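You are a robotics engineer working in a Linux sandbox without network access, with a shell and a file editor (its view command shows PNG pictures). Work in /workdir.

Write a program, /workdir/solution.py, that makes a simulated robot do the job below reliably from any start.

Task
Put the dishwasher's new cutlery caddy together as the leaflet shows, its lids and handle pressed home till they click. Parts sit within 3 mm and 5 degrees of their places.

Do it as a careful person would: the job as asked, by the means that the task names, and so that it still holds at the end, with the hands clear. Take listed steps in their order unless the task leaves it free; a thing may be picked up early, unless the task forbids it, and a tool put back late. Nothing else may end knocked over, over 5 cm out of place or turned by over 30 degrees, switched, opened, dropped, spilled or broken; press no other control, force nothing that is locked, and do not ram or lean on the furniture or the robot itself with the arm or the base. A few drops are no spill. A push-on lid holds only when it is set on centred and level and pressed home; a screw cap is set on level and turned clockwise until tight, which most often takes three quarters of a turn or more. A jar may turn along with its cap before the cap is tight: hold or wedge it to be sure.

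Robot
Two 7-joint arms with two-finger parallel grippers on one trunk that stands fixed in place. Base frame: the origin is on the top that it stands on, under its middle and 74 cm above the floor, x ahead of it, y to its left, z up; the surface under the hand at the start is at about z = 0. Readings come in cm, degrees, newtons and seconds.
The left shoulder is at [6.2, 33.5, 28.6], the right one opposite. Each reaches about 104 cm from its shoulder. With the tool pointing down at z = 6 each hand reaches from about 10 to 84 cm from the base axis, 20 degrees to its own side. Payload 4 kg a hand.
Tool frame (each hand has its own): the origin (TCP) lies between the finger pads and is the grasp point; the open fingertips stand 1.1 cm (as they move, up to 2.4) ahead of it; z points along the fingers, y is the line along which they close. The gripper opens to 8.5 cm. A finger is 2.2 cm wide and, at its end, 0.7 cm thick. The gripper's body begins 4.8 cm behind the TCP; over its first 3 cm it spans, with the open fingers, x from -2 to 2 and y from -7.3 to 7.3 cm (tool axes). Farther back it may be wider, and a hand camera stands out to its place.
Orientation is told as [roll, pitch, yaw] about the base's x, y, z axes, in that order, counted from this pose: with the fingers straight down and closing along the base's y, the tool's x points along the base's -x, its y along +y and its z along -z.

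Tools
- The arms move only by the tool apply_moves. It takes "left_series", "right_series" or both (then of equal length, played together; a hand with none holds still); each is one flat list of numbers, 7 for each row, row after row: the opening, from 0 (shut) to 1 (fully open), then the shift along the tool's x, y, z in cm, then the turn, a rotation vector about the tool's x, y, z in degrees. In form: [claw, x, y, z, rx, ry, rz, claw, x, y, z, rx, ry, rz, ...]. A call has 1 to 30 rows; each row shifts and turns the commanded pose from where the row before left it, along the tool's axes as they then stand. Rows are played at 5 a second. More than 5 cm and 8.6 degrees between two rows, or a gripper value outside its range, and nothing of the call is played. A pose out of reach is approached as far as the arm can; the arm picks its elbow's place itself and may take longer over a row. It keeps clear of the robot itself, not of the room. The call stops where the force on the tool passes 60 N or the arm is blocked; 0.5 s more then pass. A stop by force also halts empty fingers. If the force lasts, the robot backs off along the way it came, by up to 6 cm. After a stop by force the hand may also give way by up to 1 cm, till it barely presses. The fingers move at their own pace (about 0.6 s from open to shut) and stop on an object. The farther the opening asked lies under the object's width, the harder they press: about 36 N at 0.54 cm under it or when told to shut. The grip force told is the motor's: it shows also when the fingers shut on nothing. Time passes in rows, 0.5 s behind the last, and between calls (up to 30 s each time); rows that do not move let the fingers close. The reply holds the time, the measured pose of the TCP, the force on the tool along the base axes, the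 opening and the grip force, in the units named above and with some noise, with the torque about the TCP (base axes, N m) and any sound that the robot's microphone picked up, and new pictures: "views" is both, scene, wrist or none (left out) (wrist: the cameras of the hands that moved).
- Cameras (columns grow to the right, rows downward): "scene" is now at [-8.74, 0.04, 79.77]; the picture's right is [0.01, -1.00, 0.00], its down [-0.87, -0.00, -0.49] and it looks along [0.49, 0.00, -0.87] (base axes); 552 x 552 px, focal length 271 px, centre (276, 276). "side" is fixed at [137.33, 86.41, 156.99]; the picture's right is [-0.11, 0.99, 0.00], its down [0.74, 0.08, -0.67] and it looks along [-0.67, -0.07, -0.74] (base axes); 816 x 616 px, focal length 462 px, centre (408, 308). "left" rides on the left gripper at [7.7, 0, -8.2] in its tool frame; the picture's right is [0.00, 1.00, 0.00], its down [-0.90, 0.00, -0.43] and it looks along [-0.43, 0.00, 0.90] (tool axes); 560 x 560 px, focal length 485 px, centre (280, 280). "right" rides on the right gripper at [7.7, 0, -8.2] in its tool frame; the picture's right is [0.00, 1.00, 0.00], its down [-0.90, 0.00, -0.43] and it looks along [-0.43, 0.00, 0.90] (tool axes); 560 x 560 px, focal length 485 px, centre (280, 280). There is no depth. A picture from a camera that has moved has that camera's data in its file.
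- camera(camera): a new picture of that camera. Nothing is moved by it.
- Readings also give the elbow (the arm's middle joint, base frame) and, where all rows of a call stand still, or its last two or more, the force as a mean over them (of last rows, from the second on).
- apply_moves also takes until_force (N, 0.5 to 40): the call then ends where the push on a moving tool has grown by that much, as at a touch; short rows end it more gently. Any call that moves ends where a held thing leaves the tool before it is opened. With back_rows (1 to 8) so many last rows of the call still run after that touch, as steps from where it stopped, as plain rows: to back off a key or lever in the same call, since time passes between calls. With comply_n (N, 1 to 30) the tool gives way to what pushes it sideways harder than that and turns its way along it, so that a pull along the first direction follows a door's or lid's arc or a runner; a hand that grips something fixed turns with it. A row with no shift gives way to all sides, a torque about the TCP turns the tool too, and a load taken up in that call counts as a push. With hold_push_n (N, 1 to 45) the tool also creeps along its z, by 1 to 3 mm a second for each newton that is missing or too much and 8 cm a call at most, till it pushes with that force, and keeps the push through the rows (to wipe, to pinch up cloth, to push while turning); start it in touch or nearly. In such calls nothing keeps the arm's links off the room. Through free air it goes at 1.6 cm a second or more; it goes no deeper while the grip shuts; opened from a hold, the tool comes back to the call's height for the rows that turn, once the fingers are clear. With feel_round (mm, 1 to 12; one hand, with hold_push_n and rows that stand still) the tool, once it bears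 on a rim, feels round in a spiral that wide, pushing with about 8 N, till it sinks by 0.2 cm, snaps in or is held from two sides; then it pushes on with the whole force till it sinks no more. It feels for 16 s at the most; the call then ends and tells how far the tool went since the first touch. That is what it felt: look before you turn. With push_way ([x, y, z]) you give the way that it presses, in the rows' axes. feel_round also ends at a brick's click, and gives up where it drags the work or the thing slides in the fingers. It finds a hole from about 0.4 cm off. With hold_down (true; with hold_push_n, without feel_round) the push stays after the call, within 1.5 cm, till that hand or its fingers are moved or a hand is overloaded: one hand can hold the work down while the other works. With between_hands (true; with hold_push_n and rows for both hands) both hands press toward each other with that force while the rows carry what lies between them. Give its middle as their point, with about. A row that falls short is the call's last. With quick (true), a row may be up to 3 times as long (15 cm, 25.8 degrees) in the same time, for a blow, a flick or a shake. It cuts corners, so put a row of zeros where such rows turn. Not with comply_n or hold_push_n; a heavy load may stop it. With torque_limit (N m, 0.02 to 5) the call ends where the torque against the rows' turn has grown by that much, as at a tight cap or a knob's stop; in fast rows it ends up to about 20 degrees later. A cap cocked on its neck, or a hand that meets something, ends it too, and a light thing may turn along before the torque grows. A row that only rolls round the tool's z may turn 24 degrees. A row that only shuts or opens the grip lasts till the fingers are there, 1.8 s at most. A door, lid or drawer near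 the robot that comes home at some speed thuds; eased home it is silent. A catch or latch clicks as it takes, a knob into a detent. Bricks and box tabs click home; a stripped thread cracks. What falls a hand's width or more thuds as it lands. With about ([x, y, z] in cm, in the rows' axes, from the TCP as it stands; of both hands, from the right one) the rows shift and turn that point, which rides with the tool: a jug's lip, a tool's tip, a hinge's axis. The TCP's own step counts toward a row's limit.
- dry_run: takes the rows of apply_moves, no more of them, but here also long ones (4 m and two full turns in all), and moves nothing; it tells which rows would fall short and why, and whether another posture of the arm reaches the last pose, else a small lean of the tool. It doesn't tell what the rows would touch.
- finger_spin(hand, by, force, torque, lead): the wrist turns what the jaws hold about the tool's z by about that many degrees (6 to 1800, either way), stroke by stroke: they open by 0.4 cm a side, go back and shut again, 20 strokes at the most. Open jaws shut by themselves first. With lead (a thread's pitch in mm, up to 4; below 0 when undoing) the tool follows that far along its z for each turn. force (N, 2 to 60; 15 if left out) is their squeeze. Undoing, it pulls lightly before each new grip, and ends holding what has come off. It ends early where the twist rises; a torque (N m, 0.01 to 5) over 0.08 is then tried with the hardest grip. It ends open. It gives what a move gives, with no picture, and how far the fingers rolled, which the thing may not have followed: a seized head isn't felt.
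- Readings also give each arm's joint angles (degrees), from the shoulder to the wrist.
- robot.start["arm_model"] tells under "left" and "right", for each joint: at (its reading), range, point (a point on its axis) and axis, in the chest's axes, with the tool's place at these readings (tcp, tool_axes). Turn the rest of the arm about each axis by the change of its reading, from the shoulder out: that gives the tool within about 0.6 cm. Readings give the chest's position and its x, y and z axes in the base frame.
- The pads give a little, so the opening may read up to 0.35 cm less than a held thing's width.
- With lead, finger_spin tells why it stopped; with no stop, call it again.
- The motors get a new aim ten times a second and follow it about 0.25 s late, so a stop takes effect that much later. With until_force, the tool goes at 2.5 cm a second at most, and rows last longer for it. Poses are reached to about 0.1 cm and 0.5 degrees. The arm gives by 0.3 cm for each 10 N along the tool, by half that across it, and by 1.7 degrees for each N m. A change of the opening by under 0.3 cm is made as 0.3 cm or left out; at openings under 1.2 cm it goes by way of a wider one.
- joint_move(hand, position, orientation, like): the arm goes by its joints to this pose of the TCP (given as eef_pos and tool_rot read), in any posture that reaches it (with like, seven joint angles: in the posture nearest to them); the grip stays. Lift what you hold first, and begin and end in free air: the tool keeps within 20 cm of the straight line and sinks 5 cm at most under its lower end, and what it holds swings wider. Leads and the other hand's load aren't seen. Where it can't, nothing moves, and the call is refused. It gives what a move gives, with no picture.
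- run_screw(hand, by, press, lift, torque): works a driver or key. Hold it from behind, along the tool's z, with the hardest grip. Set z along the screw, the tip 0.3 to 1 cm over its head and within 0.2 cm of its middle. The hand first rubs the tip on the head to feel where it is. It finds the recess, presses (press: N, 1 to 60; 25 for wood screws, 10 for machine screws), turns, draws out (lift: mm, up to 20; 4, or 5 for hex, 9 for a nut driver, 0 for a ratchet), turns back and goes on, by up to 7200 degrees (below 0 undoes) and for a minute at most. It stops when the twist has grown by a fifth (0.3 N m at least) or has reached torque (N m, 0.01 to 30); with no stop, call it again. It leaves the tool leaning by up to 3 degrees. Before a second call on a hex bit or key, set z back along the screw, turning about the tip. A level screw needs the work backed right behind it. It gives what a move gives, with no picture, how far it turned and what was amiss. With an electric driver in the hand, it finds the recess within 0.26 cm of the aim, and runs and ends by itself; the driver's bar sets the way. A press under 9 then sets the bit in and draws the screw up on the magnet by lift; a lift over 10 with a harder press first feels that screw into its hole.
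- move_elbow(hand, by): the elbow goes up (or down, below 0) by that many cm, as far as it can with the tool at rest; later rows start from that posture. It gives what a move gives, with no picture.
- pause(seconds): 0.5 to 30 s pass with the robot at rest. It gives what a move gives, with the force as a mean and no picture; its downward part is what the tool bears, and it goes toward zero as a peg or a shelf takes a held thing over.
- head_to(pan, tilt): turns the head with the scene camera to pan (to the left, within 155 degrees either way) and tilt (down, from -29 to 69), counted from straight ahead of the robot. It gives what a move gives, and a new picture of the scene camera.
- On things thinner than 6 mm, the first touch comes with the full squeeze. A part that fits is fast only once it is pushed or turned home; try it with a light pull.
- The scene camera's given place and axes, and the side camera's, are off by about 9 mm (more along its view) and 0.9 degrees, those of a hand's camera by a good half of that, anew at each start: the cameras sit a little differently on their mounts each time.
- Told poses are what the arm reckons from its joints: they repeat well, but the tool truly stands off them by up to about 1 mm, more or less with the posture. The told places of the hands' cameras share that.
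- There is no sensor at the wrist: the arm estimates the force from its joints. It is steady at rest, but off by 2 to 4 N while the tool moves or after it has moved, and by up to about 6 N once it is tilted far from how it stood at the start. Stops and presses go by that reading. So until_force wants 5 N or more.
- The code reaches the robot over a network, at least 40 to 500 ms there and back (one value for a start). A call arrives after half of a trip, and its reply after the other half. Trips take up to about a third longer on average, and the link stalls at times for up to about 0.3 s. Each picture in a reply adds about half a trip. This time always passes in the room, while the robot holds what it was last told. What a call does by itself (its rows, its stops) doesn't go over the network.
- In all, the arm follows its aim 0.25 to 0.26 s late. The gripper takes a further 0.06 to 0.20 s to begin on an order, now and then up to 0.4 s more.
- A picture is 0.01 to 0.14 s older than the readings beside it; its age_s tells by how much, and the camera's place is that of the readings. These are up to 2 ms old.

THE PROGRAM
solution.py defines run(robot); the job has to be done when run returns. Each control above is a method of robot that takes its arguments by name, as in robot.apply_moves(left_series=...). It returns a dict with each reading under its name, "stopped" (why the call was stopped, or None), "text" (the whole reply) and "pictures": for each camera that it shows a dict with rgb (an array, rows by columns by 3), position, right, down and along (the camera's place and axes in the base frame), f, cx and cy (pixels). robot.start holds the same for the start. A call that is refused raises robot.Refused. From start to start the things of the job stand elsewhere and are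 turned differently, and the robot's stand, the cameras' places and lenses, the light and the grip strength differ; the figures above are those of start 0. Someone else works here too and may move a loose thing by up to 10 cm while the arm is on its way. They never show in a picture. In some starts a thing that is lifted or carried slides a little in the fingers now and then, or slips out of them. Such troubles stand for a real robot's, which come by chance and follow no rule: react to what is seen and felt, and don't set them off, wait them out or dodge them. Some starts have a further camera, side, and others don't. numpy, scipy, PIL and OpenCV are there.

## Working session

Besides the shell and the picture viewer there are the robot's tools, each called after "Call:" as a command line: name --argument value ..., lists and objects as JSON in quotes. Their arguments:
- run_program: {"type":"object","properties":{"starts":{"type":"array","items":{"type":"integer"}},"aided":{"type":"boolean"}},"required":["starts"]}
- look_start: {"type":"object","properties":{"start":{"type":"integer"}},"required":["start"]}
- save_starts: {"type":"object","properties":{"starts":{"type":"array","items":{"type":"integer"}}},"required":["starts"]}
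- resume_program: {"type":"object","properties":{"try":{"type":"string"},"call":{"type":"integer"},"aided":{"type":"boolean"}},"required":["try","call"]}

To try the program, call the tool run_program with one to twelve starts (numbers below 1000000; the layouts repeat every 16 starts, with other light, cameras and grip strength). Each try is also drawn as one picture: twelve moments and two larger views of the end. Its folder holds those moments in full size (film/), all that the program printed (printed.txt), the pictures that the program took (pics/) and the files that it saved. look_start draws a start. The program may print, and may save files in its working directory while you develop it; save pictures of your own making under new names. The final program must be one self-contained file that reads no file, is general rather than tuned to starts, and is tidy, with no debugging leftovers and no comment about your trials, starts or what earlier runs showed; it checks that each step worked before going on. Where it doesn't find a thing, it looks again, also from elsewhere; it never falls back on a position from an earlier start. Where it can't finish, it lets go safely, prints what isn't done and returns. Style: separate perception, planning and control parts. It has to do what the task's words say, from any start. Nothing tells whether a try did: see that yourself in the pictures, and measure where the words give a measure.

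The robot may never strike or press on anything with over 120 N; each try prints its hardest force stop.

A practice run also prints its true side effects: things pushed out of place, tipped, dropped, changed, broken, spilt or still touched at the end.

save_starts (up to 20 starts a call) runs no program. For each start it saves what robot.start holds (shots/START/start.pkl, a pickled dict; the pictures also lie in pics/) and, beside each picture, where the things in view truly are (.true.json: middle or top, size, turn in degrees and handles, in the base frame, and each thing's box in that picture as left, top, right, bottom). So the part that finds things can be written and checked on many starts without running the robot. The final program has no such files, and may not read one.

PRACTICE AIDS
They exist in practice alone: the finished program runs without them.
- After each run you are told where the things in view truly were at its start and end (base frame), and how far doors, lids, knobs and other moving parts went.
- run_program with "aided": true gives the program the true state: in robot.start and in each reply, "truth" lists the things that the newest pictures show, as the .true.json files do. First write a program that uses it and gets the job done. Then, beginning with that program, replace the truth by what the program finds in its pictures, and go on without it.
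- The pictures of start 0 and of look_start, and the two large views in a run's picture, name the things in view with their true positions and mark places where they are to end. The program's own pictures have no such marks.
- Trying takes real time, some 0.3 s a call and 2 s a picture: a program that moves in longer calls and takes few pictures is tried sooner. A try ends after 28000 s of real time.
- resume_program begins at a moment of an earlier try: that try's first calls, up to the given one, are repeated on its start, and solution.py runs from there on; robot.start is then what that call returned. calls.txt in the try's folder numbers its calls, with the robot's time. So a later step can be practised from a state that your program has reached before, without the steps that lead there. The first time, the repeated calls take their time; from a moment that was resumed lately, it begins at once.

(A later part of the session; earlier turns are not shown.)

```bash
cd /workdir; cat src/a_geometry.py src/b_models.py
```

```text
"""Puts the cutlery caddy together in the order of its leaflet.

The long divider, the three cross dividers, the four blue lids, the two orange lids and the handle
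are found in pictures, measured again in the fingers, set in by touch and checked.
Lengths are in cm, angles in degrees and forces in newtons; poses are 4 x 4 matrices in the base frame.
"""
import contextlib
import copy
import functools
import itertools
from dataclasses import dataclass, field, replace

import cv2
import numpy as np
from scipy import ndimage
from scipy.optimize import least_squares
from scipy.spatial.transform import Rotation


# ----------------------------------------------------------------------------------------------
# Geometry
# ----------------------------------------------------------------------------------------------

def frame(shift=(0, 0, 0), turn=(0, 0, 0)):
    """The pose with this origin and this rotation vector."""
    pose = np.eye(4)
    pose[:3, :3] = cv2.Rodrigues(np.radians(np.array(turn, float)))[0]
    pose[:3, 3] = shift
    return pose


def inverse(pose):
    back = np.eye(4)
    back[:3, :3] = pose[:3, :3].T
    back[:3, 3] = -pose[:3, :3].T @ pose[:3, 3]
    return back


def place(pose, points):
    return np.asarray(points, float) @ pose[:3, :3].T + pose[:3, 3]


def shifted(pose, x=0.0, y=0.0, z=0.0):
    """The pose moved along the base axes."""
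    return frame((x, y, z)) @ pose


def at_height(pose, z):
    return shifted(pose, z=z - pose[2, 3])


def backed(tool, by):
    """The tool's pose drawn back along its fingers."""
    return tool @ frame((0, 0, -by))


def turn_between(first, second):
    """The rotation vector from one pose to the other, in the first one's axes."""
    return Rotation.from_matrix(first[:3, :3].T @ second[:3, :3]).as_rotvec(degrees=True)


def angle_between(first, second):
    return float(np.degrees(np.arccos(np.clip((np.sum(first[:3, :3] * second[:3, :3]) - 1) / 2, -1, 1))))


def distance(first, second):
    return float(np.linalg.norm(first[:3, 3] - second[:3, 3]))


def heading(pose):
    return float(np.degrees(np.arctan2(pose[1, 0], pose[0, 0])))


def tilt(pose):
    return float(np.degrees(np.arccos(np.clip(pose[2, 2], -1, 1))))


def wrapped(angle, period=360.0):
    return (angle + period / 2) % period - period / 2


def unit(vector):
    return np.asarray(vector, float) / np.linalg.norm(vector)


def from_axes(y, z, origin=(0, 0, 0)):
    """The pose with this y axis and a z axis as near to the given one as it can be."""
    x = unit(np.cross(y, z))
    pose = frame(origin)
    pose[:3, :3] = np.column_stack([x, unit(y), np.cross(x, unit(y))])
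    return pose


def swung(start, end, pivot):
    """The least turn about a point that takes one direction into another."""
    axis = np.cross(start, end)
    angle = np.degrees(np.arctan2(np.linalg.norm(axis), np.dot(start, end)))
    return frame(pivot, angle * axis / (np.linalg.norm(axis) + 1e-12)) @ frame(-np.asarray(pivot))


def level(pose):
    """The upright pose with the same origin and heading."""
    return frame(pose[:3, 3], (0, 0, heading(pose)))


def turned_like(pose, other):
    """Of a part's two ways round, the one nearer to another pose."""
    return min(pose, pose @ frame(turn=(0, 0, 180)), key=lambda way: angle_between(way, other))


@dataclass
class Box:
    pose: np.ndarray
    half: np.ndarray

    @staticmethod
    def spanning(xs, ys, zs):
        ends = np.array([xs, ys, zs], float)
        return Box(frame(ends.mean(1)), np.ptp(ends, axis=1) / 2)

    def moved(self, pose):
        return Box(pose @ self.pose, self.half)

    def grown(self, margin):
        return Box(self.pose, self.half + margin)

    def crossing(self, start, ray):
        """How far along each ray from a point it enters the box, and how far it leaves it."""
        back = inverse(self.pose)
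        start, ray = place(back, start), np.asarray(ray, float) @ back[:3, :3].T
        ray[np.abs(ray) < 1e-9] = 1e-9
        one, other = (-self.half - start) / ray, (self.half - start) / ray
        return np.minimum(one, other).max(-1), np.maximum(one, other).min(-1)

    def hides(self, eye, points):
        """Whether the box stands between the eye and each point."""
        enters, leaves = self.crossing(eye, points - eye)
        return (enters < leaves) & (leaves > 0) & (enters < 0.998)

    def contains(self, points):
        return (np.abs(place(inverse(self.pose), points)) < self.half).all(-1)

    def corners(self):
        return place(self.pose, self.half * list(itertools.product((-1, 1), repeat=3)))


def corners_of(boxes):
    return np.vstack([box.corners() for box in boxes])


def clearance(poses, boxes, obstacles):
    """The least gap, up to 5, between the obstacles and some boxes that ride through these poses."""
    moving = (np.array(poses)[:, None] @ np.array([box.pose for box in boxes])).reshape(-1, 1, 4, 4)
    seen = (np.array([inverse(box.pose) for box in obstacles]) @ moving).reshape(-1, 4, 4)
    own = np.tile([box.half for box in boxes], (len(poses), 1)).repeat(len(obstacles), 0)
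    other = np.tile([box.half for box in obstacles], (len(moving), 1))
    offsets, edges = seen[:, :3, 3:], seen[:, :3, :3] * own[:, None]
    near = (np.abs(offsets[..., 0]) - other - np.abs(edges).sum(2)).max(1) < 5
    turned = seen[near, :3, :3].transpose(0, 2, 1)
    fixed = np.broadcast_to(np.eye(3), turned.shape)
    axes = np.concatenate([fixed, turned, np.cross(fixed[:, :, None], turned[:, None]).reshape(-1, 9, 3)], 1)
    lengths = np.linalg.norm(axes, axis=2)
    gaps = (np.abs(axes @ offsets[near]).sum(2) - np.abs(axes @ edges[near]).sum(2)
            - (np.abs(axes) * other[near, None]).sum(2)) / np.maximum(lengths, 1e-3)
    return float(np.where(lengths > 1e-3, gaps, -np.inf).max(1).min(initial=5.0))


# ----------------------------------------------------------------------------------------------
# The parts and the hand
# ----------------------------------------------------------------------------------------------

UP = np.array([0.0, 0.0, 1.0])
LATTICE_PITCH = (1.14, 1.28)


class Outline:
    """Points on a part's edges.

    Each row holds a point, its edge's direction, the way into the face that it borders and that face's normal.
    Then come, for an edge that counts only as silhouette, the normal of the face beyond it and, for the edge of a
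    hole, the hole's axis.
    """

    def __init__(self, rows=np.zeros((0, 18))):
        self.rows = rows

    def skyline(self):
        """The same edges of a top face, each counting only where the wall under it is turned away."""
        point, direction, inward, normal, _, axis = np.hsplit(self.rows, 6)
        return Outline(np.hstack([point, direction, inward, normal, -inward, axis]))

    def through(self, thickness):
        """The edges, as seen from any side, of a plate that has this outline on its top."""
        point, direction, inward, normal, _, axis = np.hsplit(self.rows, 6)
        plate = Outline(np.vstack([self.rows, np.hstack([point, direction, -normal, -inward, normal, axis])]))
        plate.add(plate, frame((0, 0, -thickness)) @ np.diag([1, 1, -1, 1]))
        return plate

    def squeezed(self, share):
        """The same edges on a part that a grip has squeezed along its x."""
        return Outline(self.rows * np.r_[share, np.ones(17)])

    def edge(self, start, end, inward, normal=UP, beyond=(0, 0, 0), spacing=0.4, hole=False):
        start, end = np.array(start, float), np.array(end, float)
        length = np.linalg.norm(end - start)
        count = max(1, round(length / spacing))
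        points = start + np.outer((np.arange(count) + 0.5) / count, end - start)
        rest = np.concatenate([(end - start) / length, inward, normal, beyond, hole * UP])
        self.rows = np.vstack([self.rows, np.hstack([points, np.tile(rest, (count, 1))])])

    def rectangle(self, xs, ys, z, spacing=0.4, hole=False):
        """Adds the border of a level face, or of a hole in one."""
        for end, way in ((0, 1), (1, -1)):
            way = -way if hole else way
            self.edge((xs[end], ys[0], z), (xs[end], ys[1], z), (way, 0, 0), spacing=spacing, hole=hole)
            self.edge((xs[0], ys[end], z), (xs[1], ys[end], z), (0, way, 0), spacing=spacing, hole=hole)

    def add(self, other, pose):
        turned = (other.rows.reshape(-1, 6, 3) @ pose[:3, :3].T).reshape(-1, 18)
        turned[:, :3] += pose[:3, 3]
        self.rows = np.vstack([self.rows, turned])

    def lattice(self, xs, ys):
        """Adds the holes of a divider's panel that lies level."""
        spans = []
        for (low, high), pitch in zip((xs, ys), LATTICE_PITCH):
            starts = np.linspace(low + 0.5, high - 0.2, round((high - low - 0.7) / pitch) + 1)
            spans.append(zip(starts[:-1], starts[1:] - 0.3))
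        for hole in itertools.product(*spans):
            self.rectangle(*hole, 0, spacing=0.7, hole=True)

    def silhouette(self, box, along, rounding=0.0, spacing=0.5):
        """Adds those edges of a box, which may be rounded, that run along one of its axes."""
        first, second, length = np.eye(3)[[(along + 1) % 3, (along + 2) % 3, along]]
        corners = []
        for quarter, signs in enumerate(((1, 1), (-1, 1), (-1, -1), (1, -1))):
            middle = box.pose[:3, 3] + (signs[0] * first + signs[1] * second) * (box.half - rounding)
            for angle in np.radians(90 * quarter + np.linspace(0, 90, 4 if rounding else 1)):
                corners.append(middle + rounding * (np.cos(angle) * first + np.sin(angle) * second))
        sides = np.roll(corners, -1, 0) - corners
        sides /= np.linalg.norm(sides, axis=1, keepdims=True)
        normals = np.cross(sides, length)
        reach = length * (box.half - rounding)
        for i, corner in enumerate(corners):
            self.edge(corner - reach, corner + reach, sides[i], normals[i], normals[i - 1], spacing)
            self.edge(corner - reach, corner + reach, -sides[i - 1], normals[i - 1], normals[i], spacing)


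@dataclass(eq=False)
class Shape:
    """A kind of part. Its frame lies in the middle of its top face, with z up."""
    name: str
    colour: tuple               # weights of red, green and blue that make it stand out; none if any contrast counts
    outline: Outline
    solids: list                # boxes that it fills
    height: float               # of its top face over its foot
    spread: tuple               # how far it may stand from a rough upright pose, along and about its axes
    screens: list = field(default_factory=list)     # boxes that hide its own edges

    @property
    def length(self):
        return 2 * float(np.linalg.norm(self.outline.rows[:, :2], axis=1).max())

    @property
    def heading_step(self):
        return min(4.0, 45.0 / self.length)


BOARD_TOP = 0.8
SHELL_HEIGHT = 9.5
DIVIDER_HEIGHT = 9.1
DIVIDER_HALF = 0.2
CELL_PITCH = 5.9
SLOT_HALF = 0.25
LID_HALF = (2.85, 2.9)
LID_DEPTH = 0.8
TAB = Box.spanning((-1.55, 1.55), (-0.25, 0.25), (0, 1.5))
HANDLE_HEIGHT = 10.2


def shell_shape():
    outline = Outline()
    outline.rectangle((-5.6, 5.6), (-11.6, 11.6), 0, hole=True)
    for s in (1, -1):
        outline.edge((5.9 * s, -11.9, 0), (5.9 * s, 11.9, 0), (-s, 0, 0))
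        outline.edge((-1.12, 13.35 * s, 0), (1.12, 13.35 * s, 0), (0, -s, 0), spacing=0.25)
        outline.rectangle((-0.92, 0.92), sorted((12.1 * s, 13.12 * s)), 0, spacing=0.3, hole=True)
        for t in (1, -1):
            outline.edge((1.2 * t, 11.9 * s, 0), (5.9 * t, 11.9 * s, 0), (0, -s, 0))
            outline.edge((1.12 * t, 12.0 * s, 0), (1.12 * t, 13.35 * s, 0), (-t, 0, 0), spacing=0.25)
    solids = [Box.spanning((-5.9, 5.9), (-11.9, 11.9), (-SHELL_HEIGHT, 0)),
              Box.spanning((-1.12, 1.12), (-13.35, 13.35), (-3, 0))]
    return Shape("shell", (0, 0, 1), outline, solids, SHELL_HEIGHT, (1, 1, 0.08, 0.1, 0.1, 2))


def divider_shape(name, half_length, slots):
    """A plate that runs along x, with slots in its top edge at the given places."""
    outline = Outline()
    ends = [-half_length] + [s + d for s in slots for d in (-SLOT_HALF, SLOT_HALF)] + [half_length]
    for xs in zip(ends[::2], ends[1::2]):
        for s in (1, -1):
            outline.edge((xs[0], DIVIDER_HALF * s, 0), (xs[1], DIVIDER_HALF * s, 0), (0, -s, 0), spacing=0.3)
        for x, s in zip(xs, (1, -1)):
            outline.edge((x, -0.1, 0), (x, 0.1, 0), (s, 0, 0), spacing=0.05)
    plate = Box.spanning((-half_length, half_length), (-DIVIDER_HALF, DIVIDER_HALF), (-DIVIDER_HEIGHT, 0))
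    outline.silhouette(plate, along=2)
    return Shape(name, (0, 0, 1), outline, [plate], DIVIDER_HEIGHT, (1, 1, 0.03, 2, 0.2, 3))


def lid_shape(name, colour, holes, pitch, width):
    """A square grid with a tab on top that runs along x."""
    outline = Outline()
    outline.rectangle((-LID_HALF[0], LID_HALF[0]), (-LID_HALF[1], LID_HALF[1]), 0, spacing=0.2)
    for i, j in itertools.product(np.arange(holes) - (holes - 1) / 2, repeat=2):
        xs, ys = (k * p + np.array([-w, w]) / 2 for k, p, w in zip((i, j), pitch, width))
        outline.rectangle(xs, ys, 0, hole=True)
    plate = Box.spanning((-LID_HALF[0], LID_HALF[0]), (-LID_HALF[1], LID_HALF[1]), (-LID_DEPTH, 0))
    return Shape(name, colour, outline, [plate, TAB], LID_DEPTH, (1, 1, 1, 6, 6, 5), [TAB.grown(0.05)])


def handle_shape():
    """A bar that runs along x, with a leg at each end."""
    outline = Outline()
    bar = Box.spanning((-13.05, 13.05), (-0.8, 0.8), (-1.2, 0))
    legs = [Box.spanning((12.25 * s, 12.95 * s), (-0.75, 0.75), (-HANDLE_HEIGHT, -1.2)) for s in (1, -1)]
    outline.silhouette(bar, along=0, rounding=0.3, spacing=0.4)
    outline.silhouette(bar, along=1, rounding=0.3, spacing=0.1)
    for leg in legs:
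        outline.silhouette(leg, along=2, spacing=0.8)
    return Shape("handle", (-1.2, 0, 0.5), outline, [bar] + legs, HANDLE_HEIGHT, (1, 1, 0.03, 2, 0.2, 3),
                 [bar.grown(-0.12)])


SHELL = shell_shape()
LONG_DIVIDER = divider_shape("long divider", 11.5, (-CELL_PITCH, 0, CELL_PITCH))
CROSS_DIVIDER = divider_shape("cross divider", 5.5, ())
BLUE_LID = lid_shape("blue lid", (-0.6, 0, 1), 3, (1.635, 1.67), (1.365, 1.40))
ORANGE_LID = lid_shape("orange lid", (1, 0, 0), 7, (0.705, 0.72), (0.41, 0.43))
HANDLE = handle_shape()
LIDS = (BLUE_LID, ORANGE_LID)

SHELL_WALLS = [Box.spanning(np.multiply(xs, s), np.multiply(ys, s), (low, 0)) for s in (1, -1) for xs, ys, low in (
    ((5.6, 5.9), (-11.9, 11.9), -SHELL_HEIGHT), ((-5.9, 5.9), (11.6, 11.9), -SHELL_HEIGHT),
    ((-1.12, 1.12), (11.9, 13.35), -3))]

SHELL_FLOOR = Box.spanning((-5.9, 5.9), (-11.9, 11.9), (-SHELL_HEIGHT, 0.3 - SHELL_HEIGHT))

# Where a divider's slots are, and whether they open to the top (1) or to the bottom (-1).
SLOTS = {LONG_DIVIDER: ((-CELL_PITCH, 0, CELL_PITCH), 1), CROSS_DIVIDER: ((0,), -1)}

# Against the pale caddy a lid is told by its hue and by the edges that no wall adjoins.
OVER_CADDY = {lid: replace(lid, colour=hue, outline=lid.outline.skyline())
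              for lid, hue in zip(LIDS, ((-1, 0, 1), (1, 0, -1)))}

# The clips on the board in which a part stands at first, in that part's frame.
CLIPS = {shape: [Box.spanning((x * s - half, x * s + half), (-wide, wide), (-shape.height, 2.2 - shape.height))
                 for s in (1, -1)]
         for shape, x, half, wide in ((LONG_DIVIDER, 8.8, 0.7, 0.6), (CROSS_DIVIDER, 3.35, 0.7, 0.6),
                                      (HANDLE, 12.6, 0.9, 1.3))}


@dataclass
class Fallen:
    """How a part looks when it may lie any way round."""
    model: Shape        # its silhouette with all holes, and its solids in detail
    pattern: Shape      # its broad side alone
    sides: list         # the poses in the part's frame at which such a side may be what is seen
    pitch: tuple        # of its holes: by so much a fit may be off
    tints: tuple = ((-1, 0, 1.7), (1.35, -1, 0))    # weights of red, green and blue with sums above zero on it


def fallen_divider(shape):
    slots, slotted_side = SLOTS[shape]
    half, rise = shape.solids[0].half[::2]
    side = Outline()
    side.rectangle((-half, half), (-rise, rise), 0)
    ends = [-half] + [slot + d for slot in slots for d in (-SLOT_HALF, SLOT_HALF)] + [half]
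    panels = [((-half, half), sorted((0, -slotted_side * rise)))]
    panels += [(xs, sorted((0, slotted_side * rise))) for xs in zip(ends[::2], ends[1::2])]
    for panel in panels:
        side.lattice(*panel)
    for x, inward in zip(ends[1:-1], itertools.cycle((-1, 1))):
        side.edge((x, 0, 0), (x, slotted_side * rise, 0), (inward, 0, 0), hole=True)
    face, whole = frame((0, -DIVIDER_HALF, -rise), (90, 0, 0)), Outline()
    whole.add(side.through(2 * DIVIDER_HALF), face)
    solids = [Box.spanning(*panel, (-2 * DIVIDER_HALF, 0)).moved(face) for panel in panels]
    return Fallen(replace(shape, colour=(), outline=whole, solids=solids), replace(shape, colour=(), outline=side),
                  [face, face @ frame(turn=(0, 0, 180))], LATTICE_PITCH)


def fallen_lid(shape, pitch, tint, plate=0.25):
    skirt = [Box.spanning(np.multiply(xs, s), np.multiply(ys, s), (-LID_DEPTH, -plate - 0.05))
             for s in (1, -1) for xs, ys in (((2.4, 2.65), (-2.7, 2.7)), ((-2.65, 2.65), (2.45, 2.7)))]
    grid = Box.spanning((-LID_HALF[0], LID_HALF[0]), (-LID_HALF[1], LID_HALF[1]), (-plate, 0))
    pattern = replace(shape, colour=())
    model = replace(pattern, outline=shape.outline.through(plate), solids=[grid, TAB, *skirt], screens=shape.screens + skirt)
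    return Fallen(model, pattern, [side @ frame(turn=(0, 0, turn)) for turn in (0, 90)
                                   for side in (frame(), frame((0, 0, -0.4), (180, 0, 0)))], (pitch, pitch), (tint,))


FALLEN = {LONG_DIVIDER: fallen_divider(LONG_DIVIDER), CROSS_DIVIDER: fallen_divider(CROSS_DIVIDER),
          BLUE_LID: fallen_lid(BLUE_LID, 1.65, (-1.15, 0, 1)), ORANGE_LID: fallen_lid(ORANGE_LID, 0.71, (1, 0, -2)),
          HANDLE: Fallen(replace(HANDLE, colour=()), HANDLE, [frame((0, 0, -3), (90, 0, 0))], (1.5, 0.5))}

FINGER_REACH = 2.4
PAD_GIVE = 0.12
CAMERA_IN_TOOL = frame((7.7, 0, -8.2), (0, -25.5, 0)) @ frame(turn=(0, 0, 90))


def finger_reach(opening):
    """How far the fingertips stand ahead of the tool's origin."""
    return FINGER_REACH - 1.3 * (opening / 8.5) ** 2


def finger_boxes(opening):
    """The fingers and their links, in the tool's frame."""
    tip = finger_reach(opening)
    inner = opening / 2
    knuckle = 6.4 + 0.9 * min(1.0, opening / 5)
    boxes = []
    for s in (1, -1):
        boxes.append(Box.spanning((-1.1, 1.1), (inner * s, (inner + 0.75) * s), (tip - 0.7, tip)))
        boxes.append(Box.spanning((-1.1, 1.1), (inner * s, (inner + 1.4) * s), (tip - 4.2, tip - 0.7)))
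        for share, (near, far) in zip((0.25, 0.55, 0.85, 1), ((4.2, 5.4), (5.4, 6.6), (6.6, 7.8), (7.8, 11))):
            outer = inner + 2.2 + share * (knuckle - inner - 2.2)
            boxes.append(Box.spanning((-2, 2), (inner * (1 - share) * s, outer * s), (tip - far, tip - near)))
    return boxes


def hand_boxes(opening):
    """All of the hand with its camera and wrist, in the tool's frame."""
    return finger_boxes(opening) + [
        Box.spanning((-3.8, 3.8), (-3.8, 3.8), (-24, -8.6)),
        Box.spanning((3.8, 10.2), (-1.4, 1.4), (-12.5, -8.0)),
        Box.spanning((3.8, 8.2), (-4.6, 4.6), (-17.5, -13.8))]
```

```bash
cd /workdir; cat src/d_grasps.py src/e_planning.py
```

```text
# ----------------------------------------------------------------------------------------------
# Planning: the ways to hold a part
# ----------------------------------------------------------------------------------------------

@dataclass(eq=False)
class Grasp:
    pose: np.ndarray        # of the tool in the part's frame, with the fingers shut
    width: float
    opening: float          # of the fingers as they come and go
    depth: float            # how far they reach over the part
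    cost: float
    final: bool = False     # whether the part can be set in when it is held so
    skew: float = 0.0       # by how much the fingers turn the part as they shut

    @property
    def flat(self):
        """Whether the fingertips go down to what the part lies on."""
        return self.depth < 0.5

    def entry(self):
        """The pose to which the tool comes with open fingers."""
        if self.final:
            return self.pose
        pivot = frame((0, 0, finger_reach(self.width) - self.depth / 2), (self.skew, 0, 0))
        return self.pose @ pivot @ frame((0, 0, self.depth / 2 - finger_reach(self.opening)))

    def approach(self):
        return [backed(self.entry, by) for by in (0.5 * self.flat, 1, 2.5, 5, 8, 11)]


def pointing_down(position, bearing, lean=0.0):
    """The tool pose with the camera's side toward a bearing and the fingers leaning toward that side."""
    return frame(position, (0, 0, bearing)) @ frame(turn=(180, 0, 0)) @ frame(turn=(0, lean, 0))


def from_the_top(top, tips, width, opening, bearing=0, cost=0.0):
    """Grasps, straight and leaning, with the fingers between two heights in a part's frame."""
    middle, grasps = (top + tips) / 2, []
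    for lean, turn in itertools.product(range(-30, 31, 6), (0, 180)):
        slant = np.radians(abs(lean))
        beyond = (middle - tips - 1.1 * np.sin(slant)) / np.cos(slant)
        pose = backed(pointing_down((0, 0, middle), bearing + turn, lean), finger_reach(width) - beyond)
        grasps.append(Grasp(pose, width, opening, top - tips, cost + (lean / 15) ** 2, final=True))
    return sorted(grasps, key=lambda grasp: grasp.cost)


FINAL_GRASPS = {
    **dict.fromkeys(SLOTS, from_the_top(0, -3.4, 0.4, 2.2) + from_the_top(0, -1.8, 0.4, 2.2, cost=4)),
    **dict.fromkeys(LIDS, from_the_top(1.5, 0.2, 0.5, 2.0) + from_the_top(1.5, 0.2, 3.1, 4.6, bearing=90, cost=2)),
    HANDLE: from_the_top(0, -2.9, 1.6, 4.0)}


def pinches(box, axis):
    """Grasps across one axis of a box, from all round, that give the pads enough to hold."""
    closing, first, second = np.eye(3)[[axis, (axis + 1) % 3, (axis + 2) % 3]]
    width = 2 * box.half[axis]
    pad = np.array([(x, 0, -z) for x in np.linspace(-1, 1, 9) for z in np.arange(0.05, 3, 0.1)])
    for angle in np.radians(np.arange(0, 360, 22.5)):
        way = np.cos(angle) * first + np.sin(angle) * second
        side = np.cross(closing, way)
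        span = max(np.abs(side) @ box.half - 1.1, 0)
        for offset in np.linspace(-span, span, 2 * int(np.ceil(span / 2.2)) + 1):
            start = box.pose[:3, 3] + offset * side - 30 * way
            enters, leaves = box.crossing(start, way)
            for depth in (0.7, 1.4, 2.6):
                tips = from_axes(closing, way, start + (enters + depth) * way)
                area = 6.6 * (np.abs(place(inverse(box.pose) @ tips, pad)) < box.half).all(1).mean()
                if area < 1.0 or depth > leaves - enters + 1.0:
                    continue
                lever = np.linalg.norm(tips[:2, 3])
                for skew in (0, 22, -22, 44, -44) if width < 1 and depth == 1.4 else (0,):
                    opening = width / np.cos(np.radians(skew)) + depth * np.tan(np.radians(abs(skew))) + 1.8
                    for turn in (0, 180):
                        yield Grasp(backed(tips, finger_reach(width)) @ frame(turn=(0, 0, turn)), width, opening, depth,
                                    1 + 4 / area + lever / 10 + width / 4 + (skew / 22) ** 2, skew=skew)


def hooks(shape, slant=np.radians(30)):
    """Grasps on a divider that lies flat: one finger on its end, the edge of the other in the mouth of a slot."""
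    slots, slotted_side = SLOTS[shape]
    half, rise = shape.solids[0].half[::2]
    width = (half - slots[-1] - SLOT_HALF) / np.cos(slant)
    for end, face, turn in itertools.product((1, -1), repeat=3):
        mouth = np.array([end * (slots[-1] + SLOT_HALF), slotted_side * rise, 0])
        closing = np.array([end * np.cos(slant), -slotted_side * np.sin(slant), 0])
        outward = np.array([end * np.sin(slant), slotted_side * np.cos(slant), 0])
        middle = frame((0, 0, -rise), (90, 0, 0)) @ from_axes(turn * closing, face * UP, mouth + closing * width / 2 + 0.83 * outward)
        yield Grasp(backed(middle, finger_reach(width) - 0.15), width - 0.15, width + 2.0, 0.35, 9)


@functools.cache
def catches(shape):
    """The other grasps by which a part can be taken up, however it lies; the best first."""
    grasps = [grasp for box in shape.solids for axis in range(3) if box.half[axis] < 3 for grasp in pinches(box, axis)
              if clearance(grasp.approach[:3], hand_boxes(grasp.opening), shape.solids) > 0.2
              and clearance([grasp.pose], finger_boxes(grasp.width + 0.4), shape.solids) > 0.1]
    return sorted(grasps + (list(hooks(shape)) if shape in SLOTS else []), key=lambda grasp: grasp.cost)


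def leaves_room(held, grasp, margin=1.0):
    """Whether a second hand can come to a grasp while the first one holds the part."""
    holder = [box.moved(held.pose) for box in hand_boxes(held.opening)]
    return clearance(grasp.approach, hand_boxes(grasp.opening), holder) > margin


def opposition(first, second):
    """How awkward it is for two hands to meet with their fingers pointing these ways."""
    return max(0.0, np.degrees(np.arccos(np.clip(first @ second, -1, 1))) - 90) ** 2 / 900


def sets_down(shape, held):
    """Whether a part that is held so can be stood on the table, to be taken up anew."""
    lowest = corners_of([box.moved(held.pose) for box in hand_boxes(held.width)])[:, 2].min()
    return shape in LIDS and held.pose[2, 2] < -0.55 and lowest > -shape.height - 0.1


def leads_on(shape, held):
    """Whether a part that is held so can be set in, be it from the table or by the other hand."""
    return held.final or sets_down(shape, held) or any(leaves_room(held, grasp) for grasp in FINAL_GRASPS[shape])


def successors(shape, held):
    """The grasps with which the other hand may take a part over: final ones, or else such as lead on to one."""
    def cost(grasp):
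        return grasp.cost + opposition(grasp.pose[:3, 2], held.pose[:3, 2])

    last = any(leaves_room(held, grasp) for grasp in FINAL_GRASPS[shape])
    grasps = FINAL_GRASPS[shape] if last else [grasp for grasp in catches(shape) if grasp.depth > 1 and not grasp.skew]
    suited = (grasp for grasp in sorted(grasps, key=cost) if leaves_room(held, grasp) and leads_on(shape, grasp))
    return list(itertools.islice(suited, 12))


def closing_axis(grip):
    """The part's axis along which the fingers close, from its pose in the tool's frame."""
    return int(np.abs(grip[1, :3]).argmax())


def jaws_aligned(grip):
    """A part's pose in the tool's frame once the jaws have centred it and squared it up."""
    closing = grip[:3, closing_axis(grip)]
    aligned = swung(closing, (0, np.sign(closing[1]), 0), grip[:3, 3]) @ grip
    aligned[1, 3] = 0
    return aligned


# ----------------------------------------------------------------------------------------------
# Planning: what is where, and how the arms get there
# ----------------------------------------------------------------------------------------------

UPPER_ARM, FOREARM, WRIST_IN_TOOL = 42.1, 31.4, (0, 0, -31.0)
SHOWN = unit((-0.5, 0, 0.85))       # the direction from which a held part is seen best

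# The leaflet's steps: each part's seat in the shell's frame, whose y runs along the shell.
STEPS = (
    [(LONG_DIVIDER, frame((0, 0, -0.05), (0, 0, 90)))]
    + [(CROSS_DIVIDER, frame((0, row * CELL_PITCH, -0.05))) for row in (0, 1, -1)]
    + [(BLUE_LID, frame((2.9 * side, row * CELL_PITCH, 0.3))) for side in (1, -1) for row in (-0.5, 0.5)]
    + [(ORANGE_LID, frame((2.9 * side, -1.5 * side * CELL_PITCH, 0.3))) for side in (1, -1)]
    + [(HANDLE, frame((0, 0, 7.7), (0, 0, 90)))])


@dataclass(eq=False)
class Part:
    shape: Shape
    pose: np.ndarray
    upright: bool = True    # whether it stands on the board or the table as it did at first

    def boxes(self):
        model = FALLEN[self.shape].model if self.shape in SLOTS else self.shape
        return [box.moved(self.pose) for box in model.solids]

    def moved(self, pose):
        return Part(self.shape, pose @ self.pose, upright=False)

    def face(self):
        return self.pose @ FALLEN[self.shape].sides[0]

    def stance(self):
        """Its pose without the lean that its clips allow."""
        return level(self.pose) if self.upright and self.shape in CLIPS else self.pose

    def lowest(self):
        return corners_of(self.boxes())[:, 2].min()


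class Bench:
    """What is known of the table: the shell, the loose parts and, in the shell's frame, the fitted ones."""

    def __init__(self, shoulders):
        self.shell = None
        self.loose, self.fitted = [], []
        self.back = 42.0        # up to this distance ahead the table is known to hold only parts
        self.sides = np.array([-90.0, 90.0])    # between which the leaflet stands
        self.leaflet = None     # the slab under its face, once that has been seen
        self.clutter = np.zeros((0, 3))     # points on unknown things round the part that was last studied
        self.fixtures = [Box.spanning((x - 5, x + 5), (y - 5, y + 5), (0, z + 6))
                         for x, y, z in [*shoulders, (0, 0, 40)]]

    def note_shell(self, pose):
        if not self.shell:
            self.sides = pose[1, 3] + np.array([-31, 31])
        self.shell = Part(SHELL, frame(pose[:3, 3], (0, 0, wrapped(heading(pose), 180))))

    def note(self, part):
        self.loose.append(part)
        if part.upright and part.shape in CLIPS:
            self.fixtures += [box.moved(part.stance()) for box in CLIPS[part.shape]]
            self.back = max(self.back, corners_of(part.boxes())[:, 0].max() + 3)

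    def forget(self, part):
        self.loose = [other for other in self.loose if other is not part]

    def has_room(self, part):
        """Whether a part could be where it seems to be without running through a known thing."""
        known = self.boxes() + (self.shell.boxes() if part.upright else [])
        return (all(distance(other.pose, part.pose) > 2 for other in self.loose if other.shape is part.shape)
                and clearance([frame()], part.boxes(), known) > -0.39 and part.lowest() > -0.7)

    def on_caddy(self, part):
        return clearance([frame()], part.boxes(), self.shell.boxes()) < 0.3

    def covers(self):
        """The fitted lids and the handle, which hide parts of the caddy from above, in the shell's frame."""
        return [box for part in self.fitted if part.shape not in SLOTS for box in part.boxes()]

    def boxes(self, without=None):
        caddy = SHELL_WALLS + [box for part in self.fitted for box in part.boxes()]
        return ([box for part in self.loose if part is not without for box in part.boxes()]
                + ([box.moved(self.shell.pose) for box in caddy] if self.shell else []))

    def behind(self):
        """The room behind the parts, where the leaflet leans."""
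        return self.leaflet or Box.spanning((0, 30), self.sides, (-20, 31)).moved(frame((self.back, 0, 0), (0, 30, 0)))

    def obstacles(self, without=None):
        """All known things, with the clips and the robot's posts."""
        return self.boxes(without) + self.fixtures + [self.behind()]

    def unexplained(self, points, known):
        """Those points that lie neither on the table, the board or the leaflet nor on some known boxes."""
        if not self.leaflet:
            self.leaflet = leaning_sheet(points[self.behind().contains(points)], self.sides)
        points = points[(points[:, 2] > 0.25) & (np.abs(points[:, 2] - BOARD_TOP) > 0.2)]
        points = points[~inside_any([*known, *self.fixtures, SHELL_FLOOR.moved(self.shell.pose)], points, 0.45)]
        return points[~inside_any([self.leaflet], points, 0.3)] if self.leaflet else points


def ground(height):
    return Box.spanning((-50, 150), (-150, 150), (-50, height))


def posture(shoulder, tool):
    """The angles of an arm with its elbow up: its bearing, shoulder, elbow, forearm roll, wrist bend and wrist turn."""
    reach = place(tool, WRIST_IN_TOOL) - shoulder
    span = np.linalg.norm(reach)
    bearing = np.arctan2(reach[1], reach[0])
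    elbow = np.arccos(np.clip((span ** 2 - UPPER_ARM ** 2 - FOREARM ** 2) / (2 * UPPER_ARM * FOREARM), -1, 1))
    upper = np.arccos(reach[2] / span) - np.arctan2(FOREARM * np.sin(elbow), UPPER_ARM + FOREARM * np.cos(elbow))
    level_part = complex(*tool[:2, 2]) * np.exp(-1j * bearing)
    in_plane = complex(tool[2, 2], level_part.real) * np.exp(-1j * (upper + elbow))
    roll, bend = np.arctan2(level_part.imag, in_plane.imag), np.arccos(np.clip(in_plane.real, -1, 1))
    twist = np.arctan2(tool[1, 0] + tool[0, 1], tool[0, 0] - tool[1, 1])
    return (*np.degrees([bearing, upper, elbow, roll, bend]), wrapped(np.degrees(twist - bearing)))


def strain(shoulder, tool):
    """How awkward a pose is for an arm: 0 when easy, infinite when out of its reach."""
    bearing, upper, elbow, roll, bend, turn = posture(shoulder, tool)
    if (abs(bearing) > 115 or upper < -25 or not 25 < elbow < 142 or abs(roll) > 95 or bend > 111
            or abs(turn) > 150 or tool[2, 2] > 0.2):
        return np.inf
    excess = np.array([(15 - upper) / 10, (elbow - 132) / 10, (50 - elbow) / 15, (abs(roll) - 55) / 15,
                       (bend - 100) / 10, (30 - bend) / 10, (abs(turn) - 110) / 40, (tool[2, 2] + 0.5) * 2])
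    return float((np.maximum(excess, 0) ** 2).sum() + 0.1 * (turn / 150) ** 2)


def limbs(shoulder, tool):
    """Points along an arm, from its shoulder to its hand."""
    bearing, upper = np.radians(posture(shoulder, tool)[:2])
    elbow = shoulder + UPPER_ARM * np.array([np.sin(upper) * np.cos(bearing), np.sin(upper) * np.sin(bearing), np.cos(upper)])
    joints = np.array([shoulder, elbow, place(tool, WRIST_IN_TOOL), place(tool, (0, 0, -10))])
    return np.linspace(joints[:-1], joints[1:], 9).reshape(-1, 3)


def gap_between(first, second):
    return np.linalg.norm(first[:, None] - second, axis=2).min()


def crowding(first, second):
    """How much two arms are in each other's way: 0 when far apart, infinite when about to touch."""
    gap = gap_between(first, second)
    return np.inf if gap < 13 else max(0.0, (19 - gap) / 2) ** 2


def cheapest_first(ranked):
    """The options of a list that gives each with its cost, but for those that are out of the question."""
    return [option for cost, option in sorted(ranked, key=lambda entry: entry[0]) if cost < np.inf]


def between(shoulder, start, goal, arc):
    """Poses on the way to the goal, straight or in an arc round the shoulder, that keep the wrist in its range."""
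    first, last = posture(shoulder, start), posture(shoulder, goal)
    swing = last[0] - first[0]
    spin = swing + last[-1] - first[-1]
    rest = turn_between(start, frame(turn=(0, 0, -spin)) @ goal)
    radii = [np.linalg.norm((place(pose, WRIST_IN_TOOL) - shoulder)[:2]) for pose in (start, goal)]
    length = max(distance(start, goal), np.radians(abs(swing)) * np.mean(radii) if arc else 0)
    count = int(max(1, np.ceil(length / 4.5), np.ceil((abs(spin) + np.linalg.norm(rest)) / 8.4)))
    poses = []
    for share in np.arange(1, count + 1) / count:
        pose = frame(turn=(0, 0, share * spin)) @ start @ frame(turn=share * rest)
        pose[:3, 3] = start[:3, 3] + share * (goal[:3, 3] - start[:3, 3])
        if arc:
            wrist = place(frame(shoulder, (0, 0, first[0] + share * swing)), (np.interp(share, (0, 1), radii), 0, 0))
            pose[:2, 3] += (wrist - place(pose, WRIST_IN_TOOL))[:2]
        poses.append(pose)
    return poses


def routes(shoulder, start, goal, boxes, obstacles):
    """Ways up, across and down, each at the lowest height that leaves room under the hand and its load."""
    lowest = max(start[2, 3], goal[2, 3])
    for arc in (True, False):
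        for height in np.arange(lowest, max(lowest + 1, 50), 1.0):
            above = at_height(start, height)
            across = [above] + between(shoulder, above, at_height(goal, height), arc)
            if clearance(across, boxes, obstacles + [ground(BOARD_TOP + HANDLE_HEIGHT)]) > 2.5:
                descent = [at_height(goal, z) for z in np.arange(goal[2, 3], height + 1, 2.0)]
                if clearance(descent, boxes, obstacles) > 0.8:
                    yield across + [goal]
                break


def escapes(shoulder, start, boxes, obstacles, other_arm):
    """Short ways out of a tight spot that come no nearer to anything, those to the roomiest poses first."""
    def tightness(pose):
        return (min(strain(shoulder, pose), 15) + max(0, 19 - gap_between(limbs(shoulder, pose), other_arm))
                + 10 - 2 * clearance([pose], boxes, obstacles))

    plumb = swung(start[:3, 2], -UP, start[:3, 3]) @ start
    straighter = between(shoulder, start, plumb, arc=False)[:3][-1]
    margin, ranked = min(1.0, clearance([start], boxes, obstacles) - 0.05), []
    for pose, *shift in itertools.product((start, straighter), (-7, 0, 7), (-7, 0, 7), (0, 7)):
        poses = between(shoulder, start, shifted(pose, *shift), arc=False)
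        if tightness(poses[-1]) < tightness(start) - 1 and clearance(poses, boxes, obstacles) > margin:
            ranked.append((tightness(poses[-1]) + np.linalg.norm(shift) / 20, poses))
    return cheapest_first(ranked)


def waiting_places(hand, bench):
    """Where a hand waits while the other works: far out at its side or, with a part, over the board."""
    (x, y), side = hand.shoulder[:2], np.sign(hand.shoulder[1])
    spots = [(x + ahead, y + aside * side, 30) for ahead, aside in ((22, 46), (30, 30), (34, 18))]
    if hand.load:
        spots = [(41, bench.shell.pose[1, 3] + aside * side, 27) for aside in (25, 31, 37)]
    return [pointing_down(spot, bearing * side) for spot in spots for bearing in (0, 60)]


def aimed_at(tool, point, range_):
    """The tool pose, turned like the given one, whose camera has the point in the middle of its picture."""
    return shifted(tool, *(point - place(tool @ CAMERA_IN_TOOL, (0, 0, range_))))


def viewpoints(shoulder, other_arm, point, range_, wish):
    """Poses from which a hand's camera sees a point, by ease and by what a wish makes of turn, lean and eye."""
    bearing = np.degrees(np.arctan2(point[1] - shoulder[1], point[0] - shoulder[0]))
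    ranked = []
    for spin, tip in itertools.product(range(-135, 136, 15), [*range(-60, -10, 10), *range(-10, 25, 5), *range(25, 90, 10)]):
        tool = aimed_at(pointing_down((0, 0, 0), bearing + spin, tip), point, range_)
        cost = strain(shoulder, tool) + wish(spin, tip, (tool @ CAMERA_IN_TOOL)[:3, 3])
        if cost < np.inf:
            ranked.append((cost + crowding(limbs(shoulder, tool), other_arm), tool))
    return cheapest_first(ranked)


def from_above(turn=None, lean=25.0):
    """The wish for a view with the hand turned and leaning about so."""
    def wish(spin, tip, _):
        return ((tip - lean) / 20) ** 2 + (0 if turn is None else ((spin - turn) / 25) ** 2) if -10 <= tip <= 25 else np.inf
    return wish


def from_across(pose, first_eye):
    """The wish for a view from above that is shifted across a part's length against an earlier one."""
    def slants(eye):
        along, across, above = place(inverse(pose), eye)
        return np.degrees(np.arctan2((along, across), above))

    def wish(_, __, eye):
        along, across = slants(eye)
        return ((abs(across - slants(first_eye)[1]) - 25) / 5) ** 2 + (across / 30) ** 2 + (along / 20) ** 2
    return wish


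def facing(part, screens, backdrop, other_eyes):
    """The wish for a free view down on a part's broad side, not against a backdrop and not from where other eyes were."""
    face, rows = part.face(), FALLEN[part.shape].model.outline.rows
    points = place(part.pose, rows[::len(rows) // 40, :3])
    others = np.array([unit(eye - face[:3, 3]) for eye in other_eyes])

    def wish(_, __, eye):
        sight = unit(eye - face[:3, 3])
        if sight[2] < 0.55:
            return np.inf
        hidden = np.any([box.hides(eye, points) for box in screens], axis=0).mean()
        beyond = points + (points - eye) * points[:, 2:] / (eye[2] - points[:, 2:])
        square_on = sight @ face[:3, 2]
        return (6 * hidden + 4 * backdrop.hides(eye, beyond).mean() + 12 * max(0, 0.8 - abs(square_on)) ** 2
                + (part.shape in LIDS and square_on < 0) + 100 * (np.maximum(0, others @ sight - 0.8) ** 2).sum())
    return wish


def placing(shoulder, seat, grip):
    """Of a seat's two ways round, the one that is easier for the arm, and its strain."""
    def cost(pose):
        return strain(shoulder, shifted(pose @ inverse(grip), z=6))
    best = min(seat, seat @ frame(turn=(0, 0, 180)), key=cost)
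    return best, cost(best)


def grasp_cost(hand, grasp, tool, seat, failures):
    """What speaks against taking a part with the tool at this pose, to bring it to its seat."""
    onward = placing(hand.shoulder, seat, inverse(grasp.pose))[1] if grasp.final else 6 + opposition(grasp.pose[:3, 2], -UP)
    again = sum(distance(tool, failed) < 1.5 and angle_between(tool, failed) < 25 for failed in failures)
    return grasp.cost + strain(hand.shoulder, tool) + strain(hand.shoulder, backed(tool, 10)) + onward + 3 * again


def grasp_options(hands, bench, part, seat, failures):
    """The ways to take a part up from where it is, easiest first: each a hand and its grasp."""
    ranked = []
    for grasp in FINAL_GRASPS[part.shape] + ([] if part.upright and part.shape in CLIPS else catches(part.shape)):
        tool = part.stance() @ grasp.entry
        if tool[2, 2] < -0.5:
            nearby = (np.linalg.norm(bench.clutter - place(tool, (0, 0, 1)), axis=1) < 3 + grasp.opening / 2).sum()
            ranked += [(grasp_cost(hand, grasp, tool, seat, failures) + distance(frame(hand.shoulder), tool) / 15
                        + min(nearby / 10, 5), (hand, grasp)) for hand in hands]
    obstacles, floor = bench.obstacles(without=part), ground(min(BOARD_TOP, part.lowest() + 0.1))
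    second_best = []
    for hand, grasp in cheapest_first(ranked):
        tool, boxes = part.stance() @ grasp.entry, hand_boxes(grasp.opening)
        straight_down = part.upright and grasp.final
        poses = [shifted(tool, z=z) for z in range(0, 15, 2)] if straight_down else part.pose @ np.array(grasp.approach)
        if clearance([tool], boxes, [floor]) > -0.25 and clearance(poses, boxes, obstacles) > 0.25:
            if leads_on(part.shape, grasp):
                yield hand, grasp
            else:
                second_best.append((hand, grasp))
    yield from second_best


def way_out(tool, boxes, obstacles):
    """The direction in which a part that has just been gripped comes free best."""
    def room(way):
        out = [shifted(tool, *(by * way)) for by in (1, 2, 3.5, 5)]
        poses = out + [shifted(out[-1], z=z) for z in range(2, 14, 2)]
        return min(0.3, clearance(poses, boxes, obstacles)) + 0.1 * way[2]
    sideways = [unit((np.cos(angle), np.sin(angle), rise)) for angle in np.arange(8) * np.pi / 4 for rise in (2, 0.8, 0.3)]
    return max([UP, -tool[:3, 2], *sideways], key=room)


def free_air(bench):
    """Places over the table at which to look at a part or pass it on, each with a cost if it is over the caddy."""
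    return [((x, y, z), 2.0 * (np.linalg.norm((bench.shell.pose[:2, 3] - (x, y)) / (10, 16)) < 1))
            for x, y, z in itertools.product((24, 33, 42), (-18, 0, 18), (24, 32))]


def handovers(giver, taker, bench, seat, failures):
    """The ways to pass a held part on, easiest first: each a pose of the giving tool and the other's grasp."""
    held, normal, ranked = giver.grasp, FALLEN[giver.load.shape].sides[0][:3, 2], []
    turns = [frame(turn=(roll, 0, yaw)) @ frame(turn=(0, spin, 0))
             for roll, yaw, spin in itertools.product((-25, 0, 25), (-25, 0, 25), range(0, 360, 30))]
    for grasp in successors(giver.load.shape, held):
        line = unit(place(grasp.pose, WRIST_IN_TOOL) - place(held.pose, WRIST_IN_TOOL)) * np.sign(taker.shoulder[1])
        lined_up = inverse(from_axes(line, np.eye(3)[np.abs(line).argmin()], grasp.pose[:3, 3]))
        for (spot, risk), turn in itertools.product(free_air(bench), turns):
            pose = frame(spot) @ turn @ lined_up
            cost = strain(giver.shoulder, pose @ held.pose) + risk + 3 * max(0, 0.8 - abs(SHOWN @ pose[:3, :3] @ normal))
            if cost < np.inf:
                ranked.append((cost + grasp_cost(taker, grasp, pose @ grasp.entry, seat, failures), (pose, grasp)))
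    obstacles = bench.obstacles()
    for pose, grasp in cheapest_first(ranked):
        apart = crowding(limbs(giver.shoulder, pose @ held.pose), limbs(taker.shoulder, pose @ grasp.entry)) < np.inf
        if apart and clearance(pose @ np.array(grasp.approach), hand_boxes(grasp.opening), obstacles) > 3:
            yield pose @ held.pose, grasp


def resting_places(hand, bench):
    """Tool poses just over free table at which a held part may be put down, a lid upright; the handiest first."""
    obstacles, ranked = bench.obstacles(), []
    for x, y, bearing in itertools.product(range(-14, 9, 4), range(-32, 33, 4), range(0, 360, 45)):
        spot = (*bench.shell.pose[:2, 3] + (x, y), 0)
        upright = sets_down(hand.load.shape, hand.grasp)
        tool = frame(spot, (0, 0, bearing)) @ hand.grasp.pose if upright else pointing_down(spot, bearing)
        tool = shifted(tool, z=BOARD_TOP + 3 - hand.load.moved(tool).lowest())
        cost = strain(hand.shoulder, tool) + strain(hand.shoulder, pointing_down((*spot[:2], 3), 0))
        if cost < np.inf and clearance([shifted(tool, z=-3)], hand.boxes(), obstacles) > 1:
            room = clearance([shifted(tool, z=-3)], hand.load.boxes(), obstacles)
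            ranked.append((cost + distance(tool, hand.pose) / 20 - room, tool))
    return cheapest_first(ranked)


def tap_pattern(step, along, across):
    """Offsets along and across a part, nearest first, at which to feel for its way in."""
    grid = itertools.product(range(-along, along + 1), range(-across, across + 1))
    return step * np.array(sorted(grid, key=lambda spot: (spot[0] / along) ** 2 + (spot[1] / across) ** 2))
```

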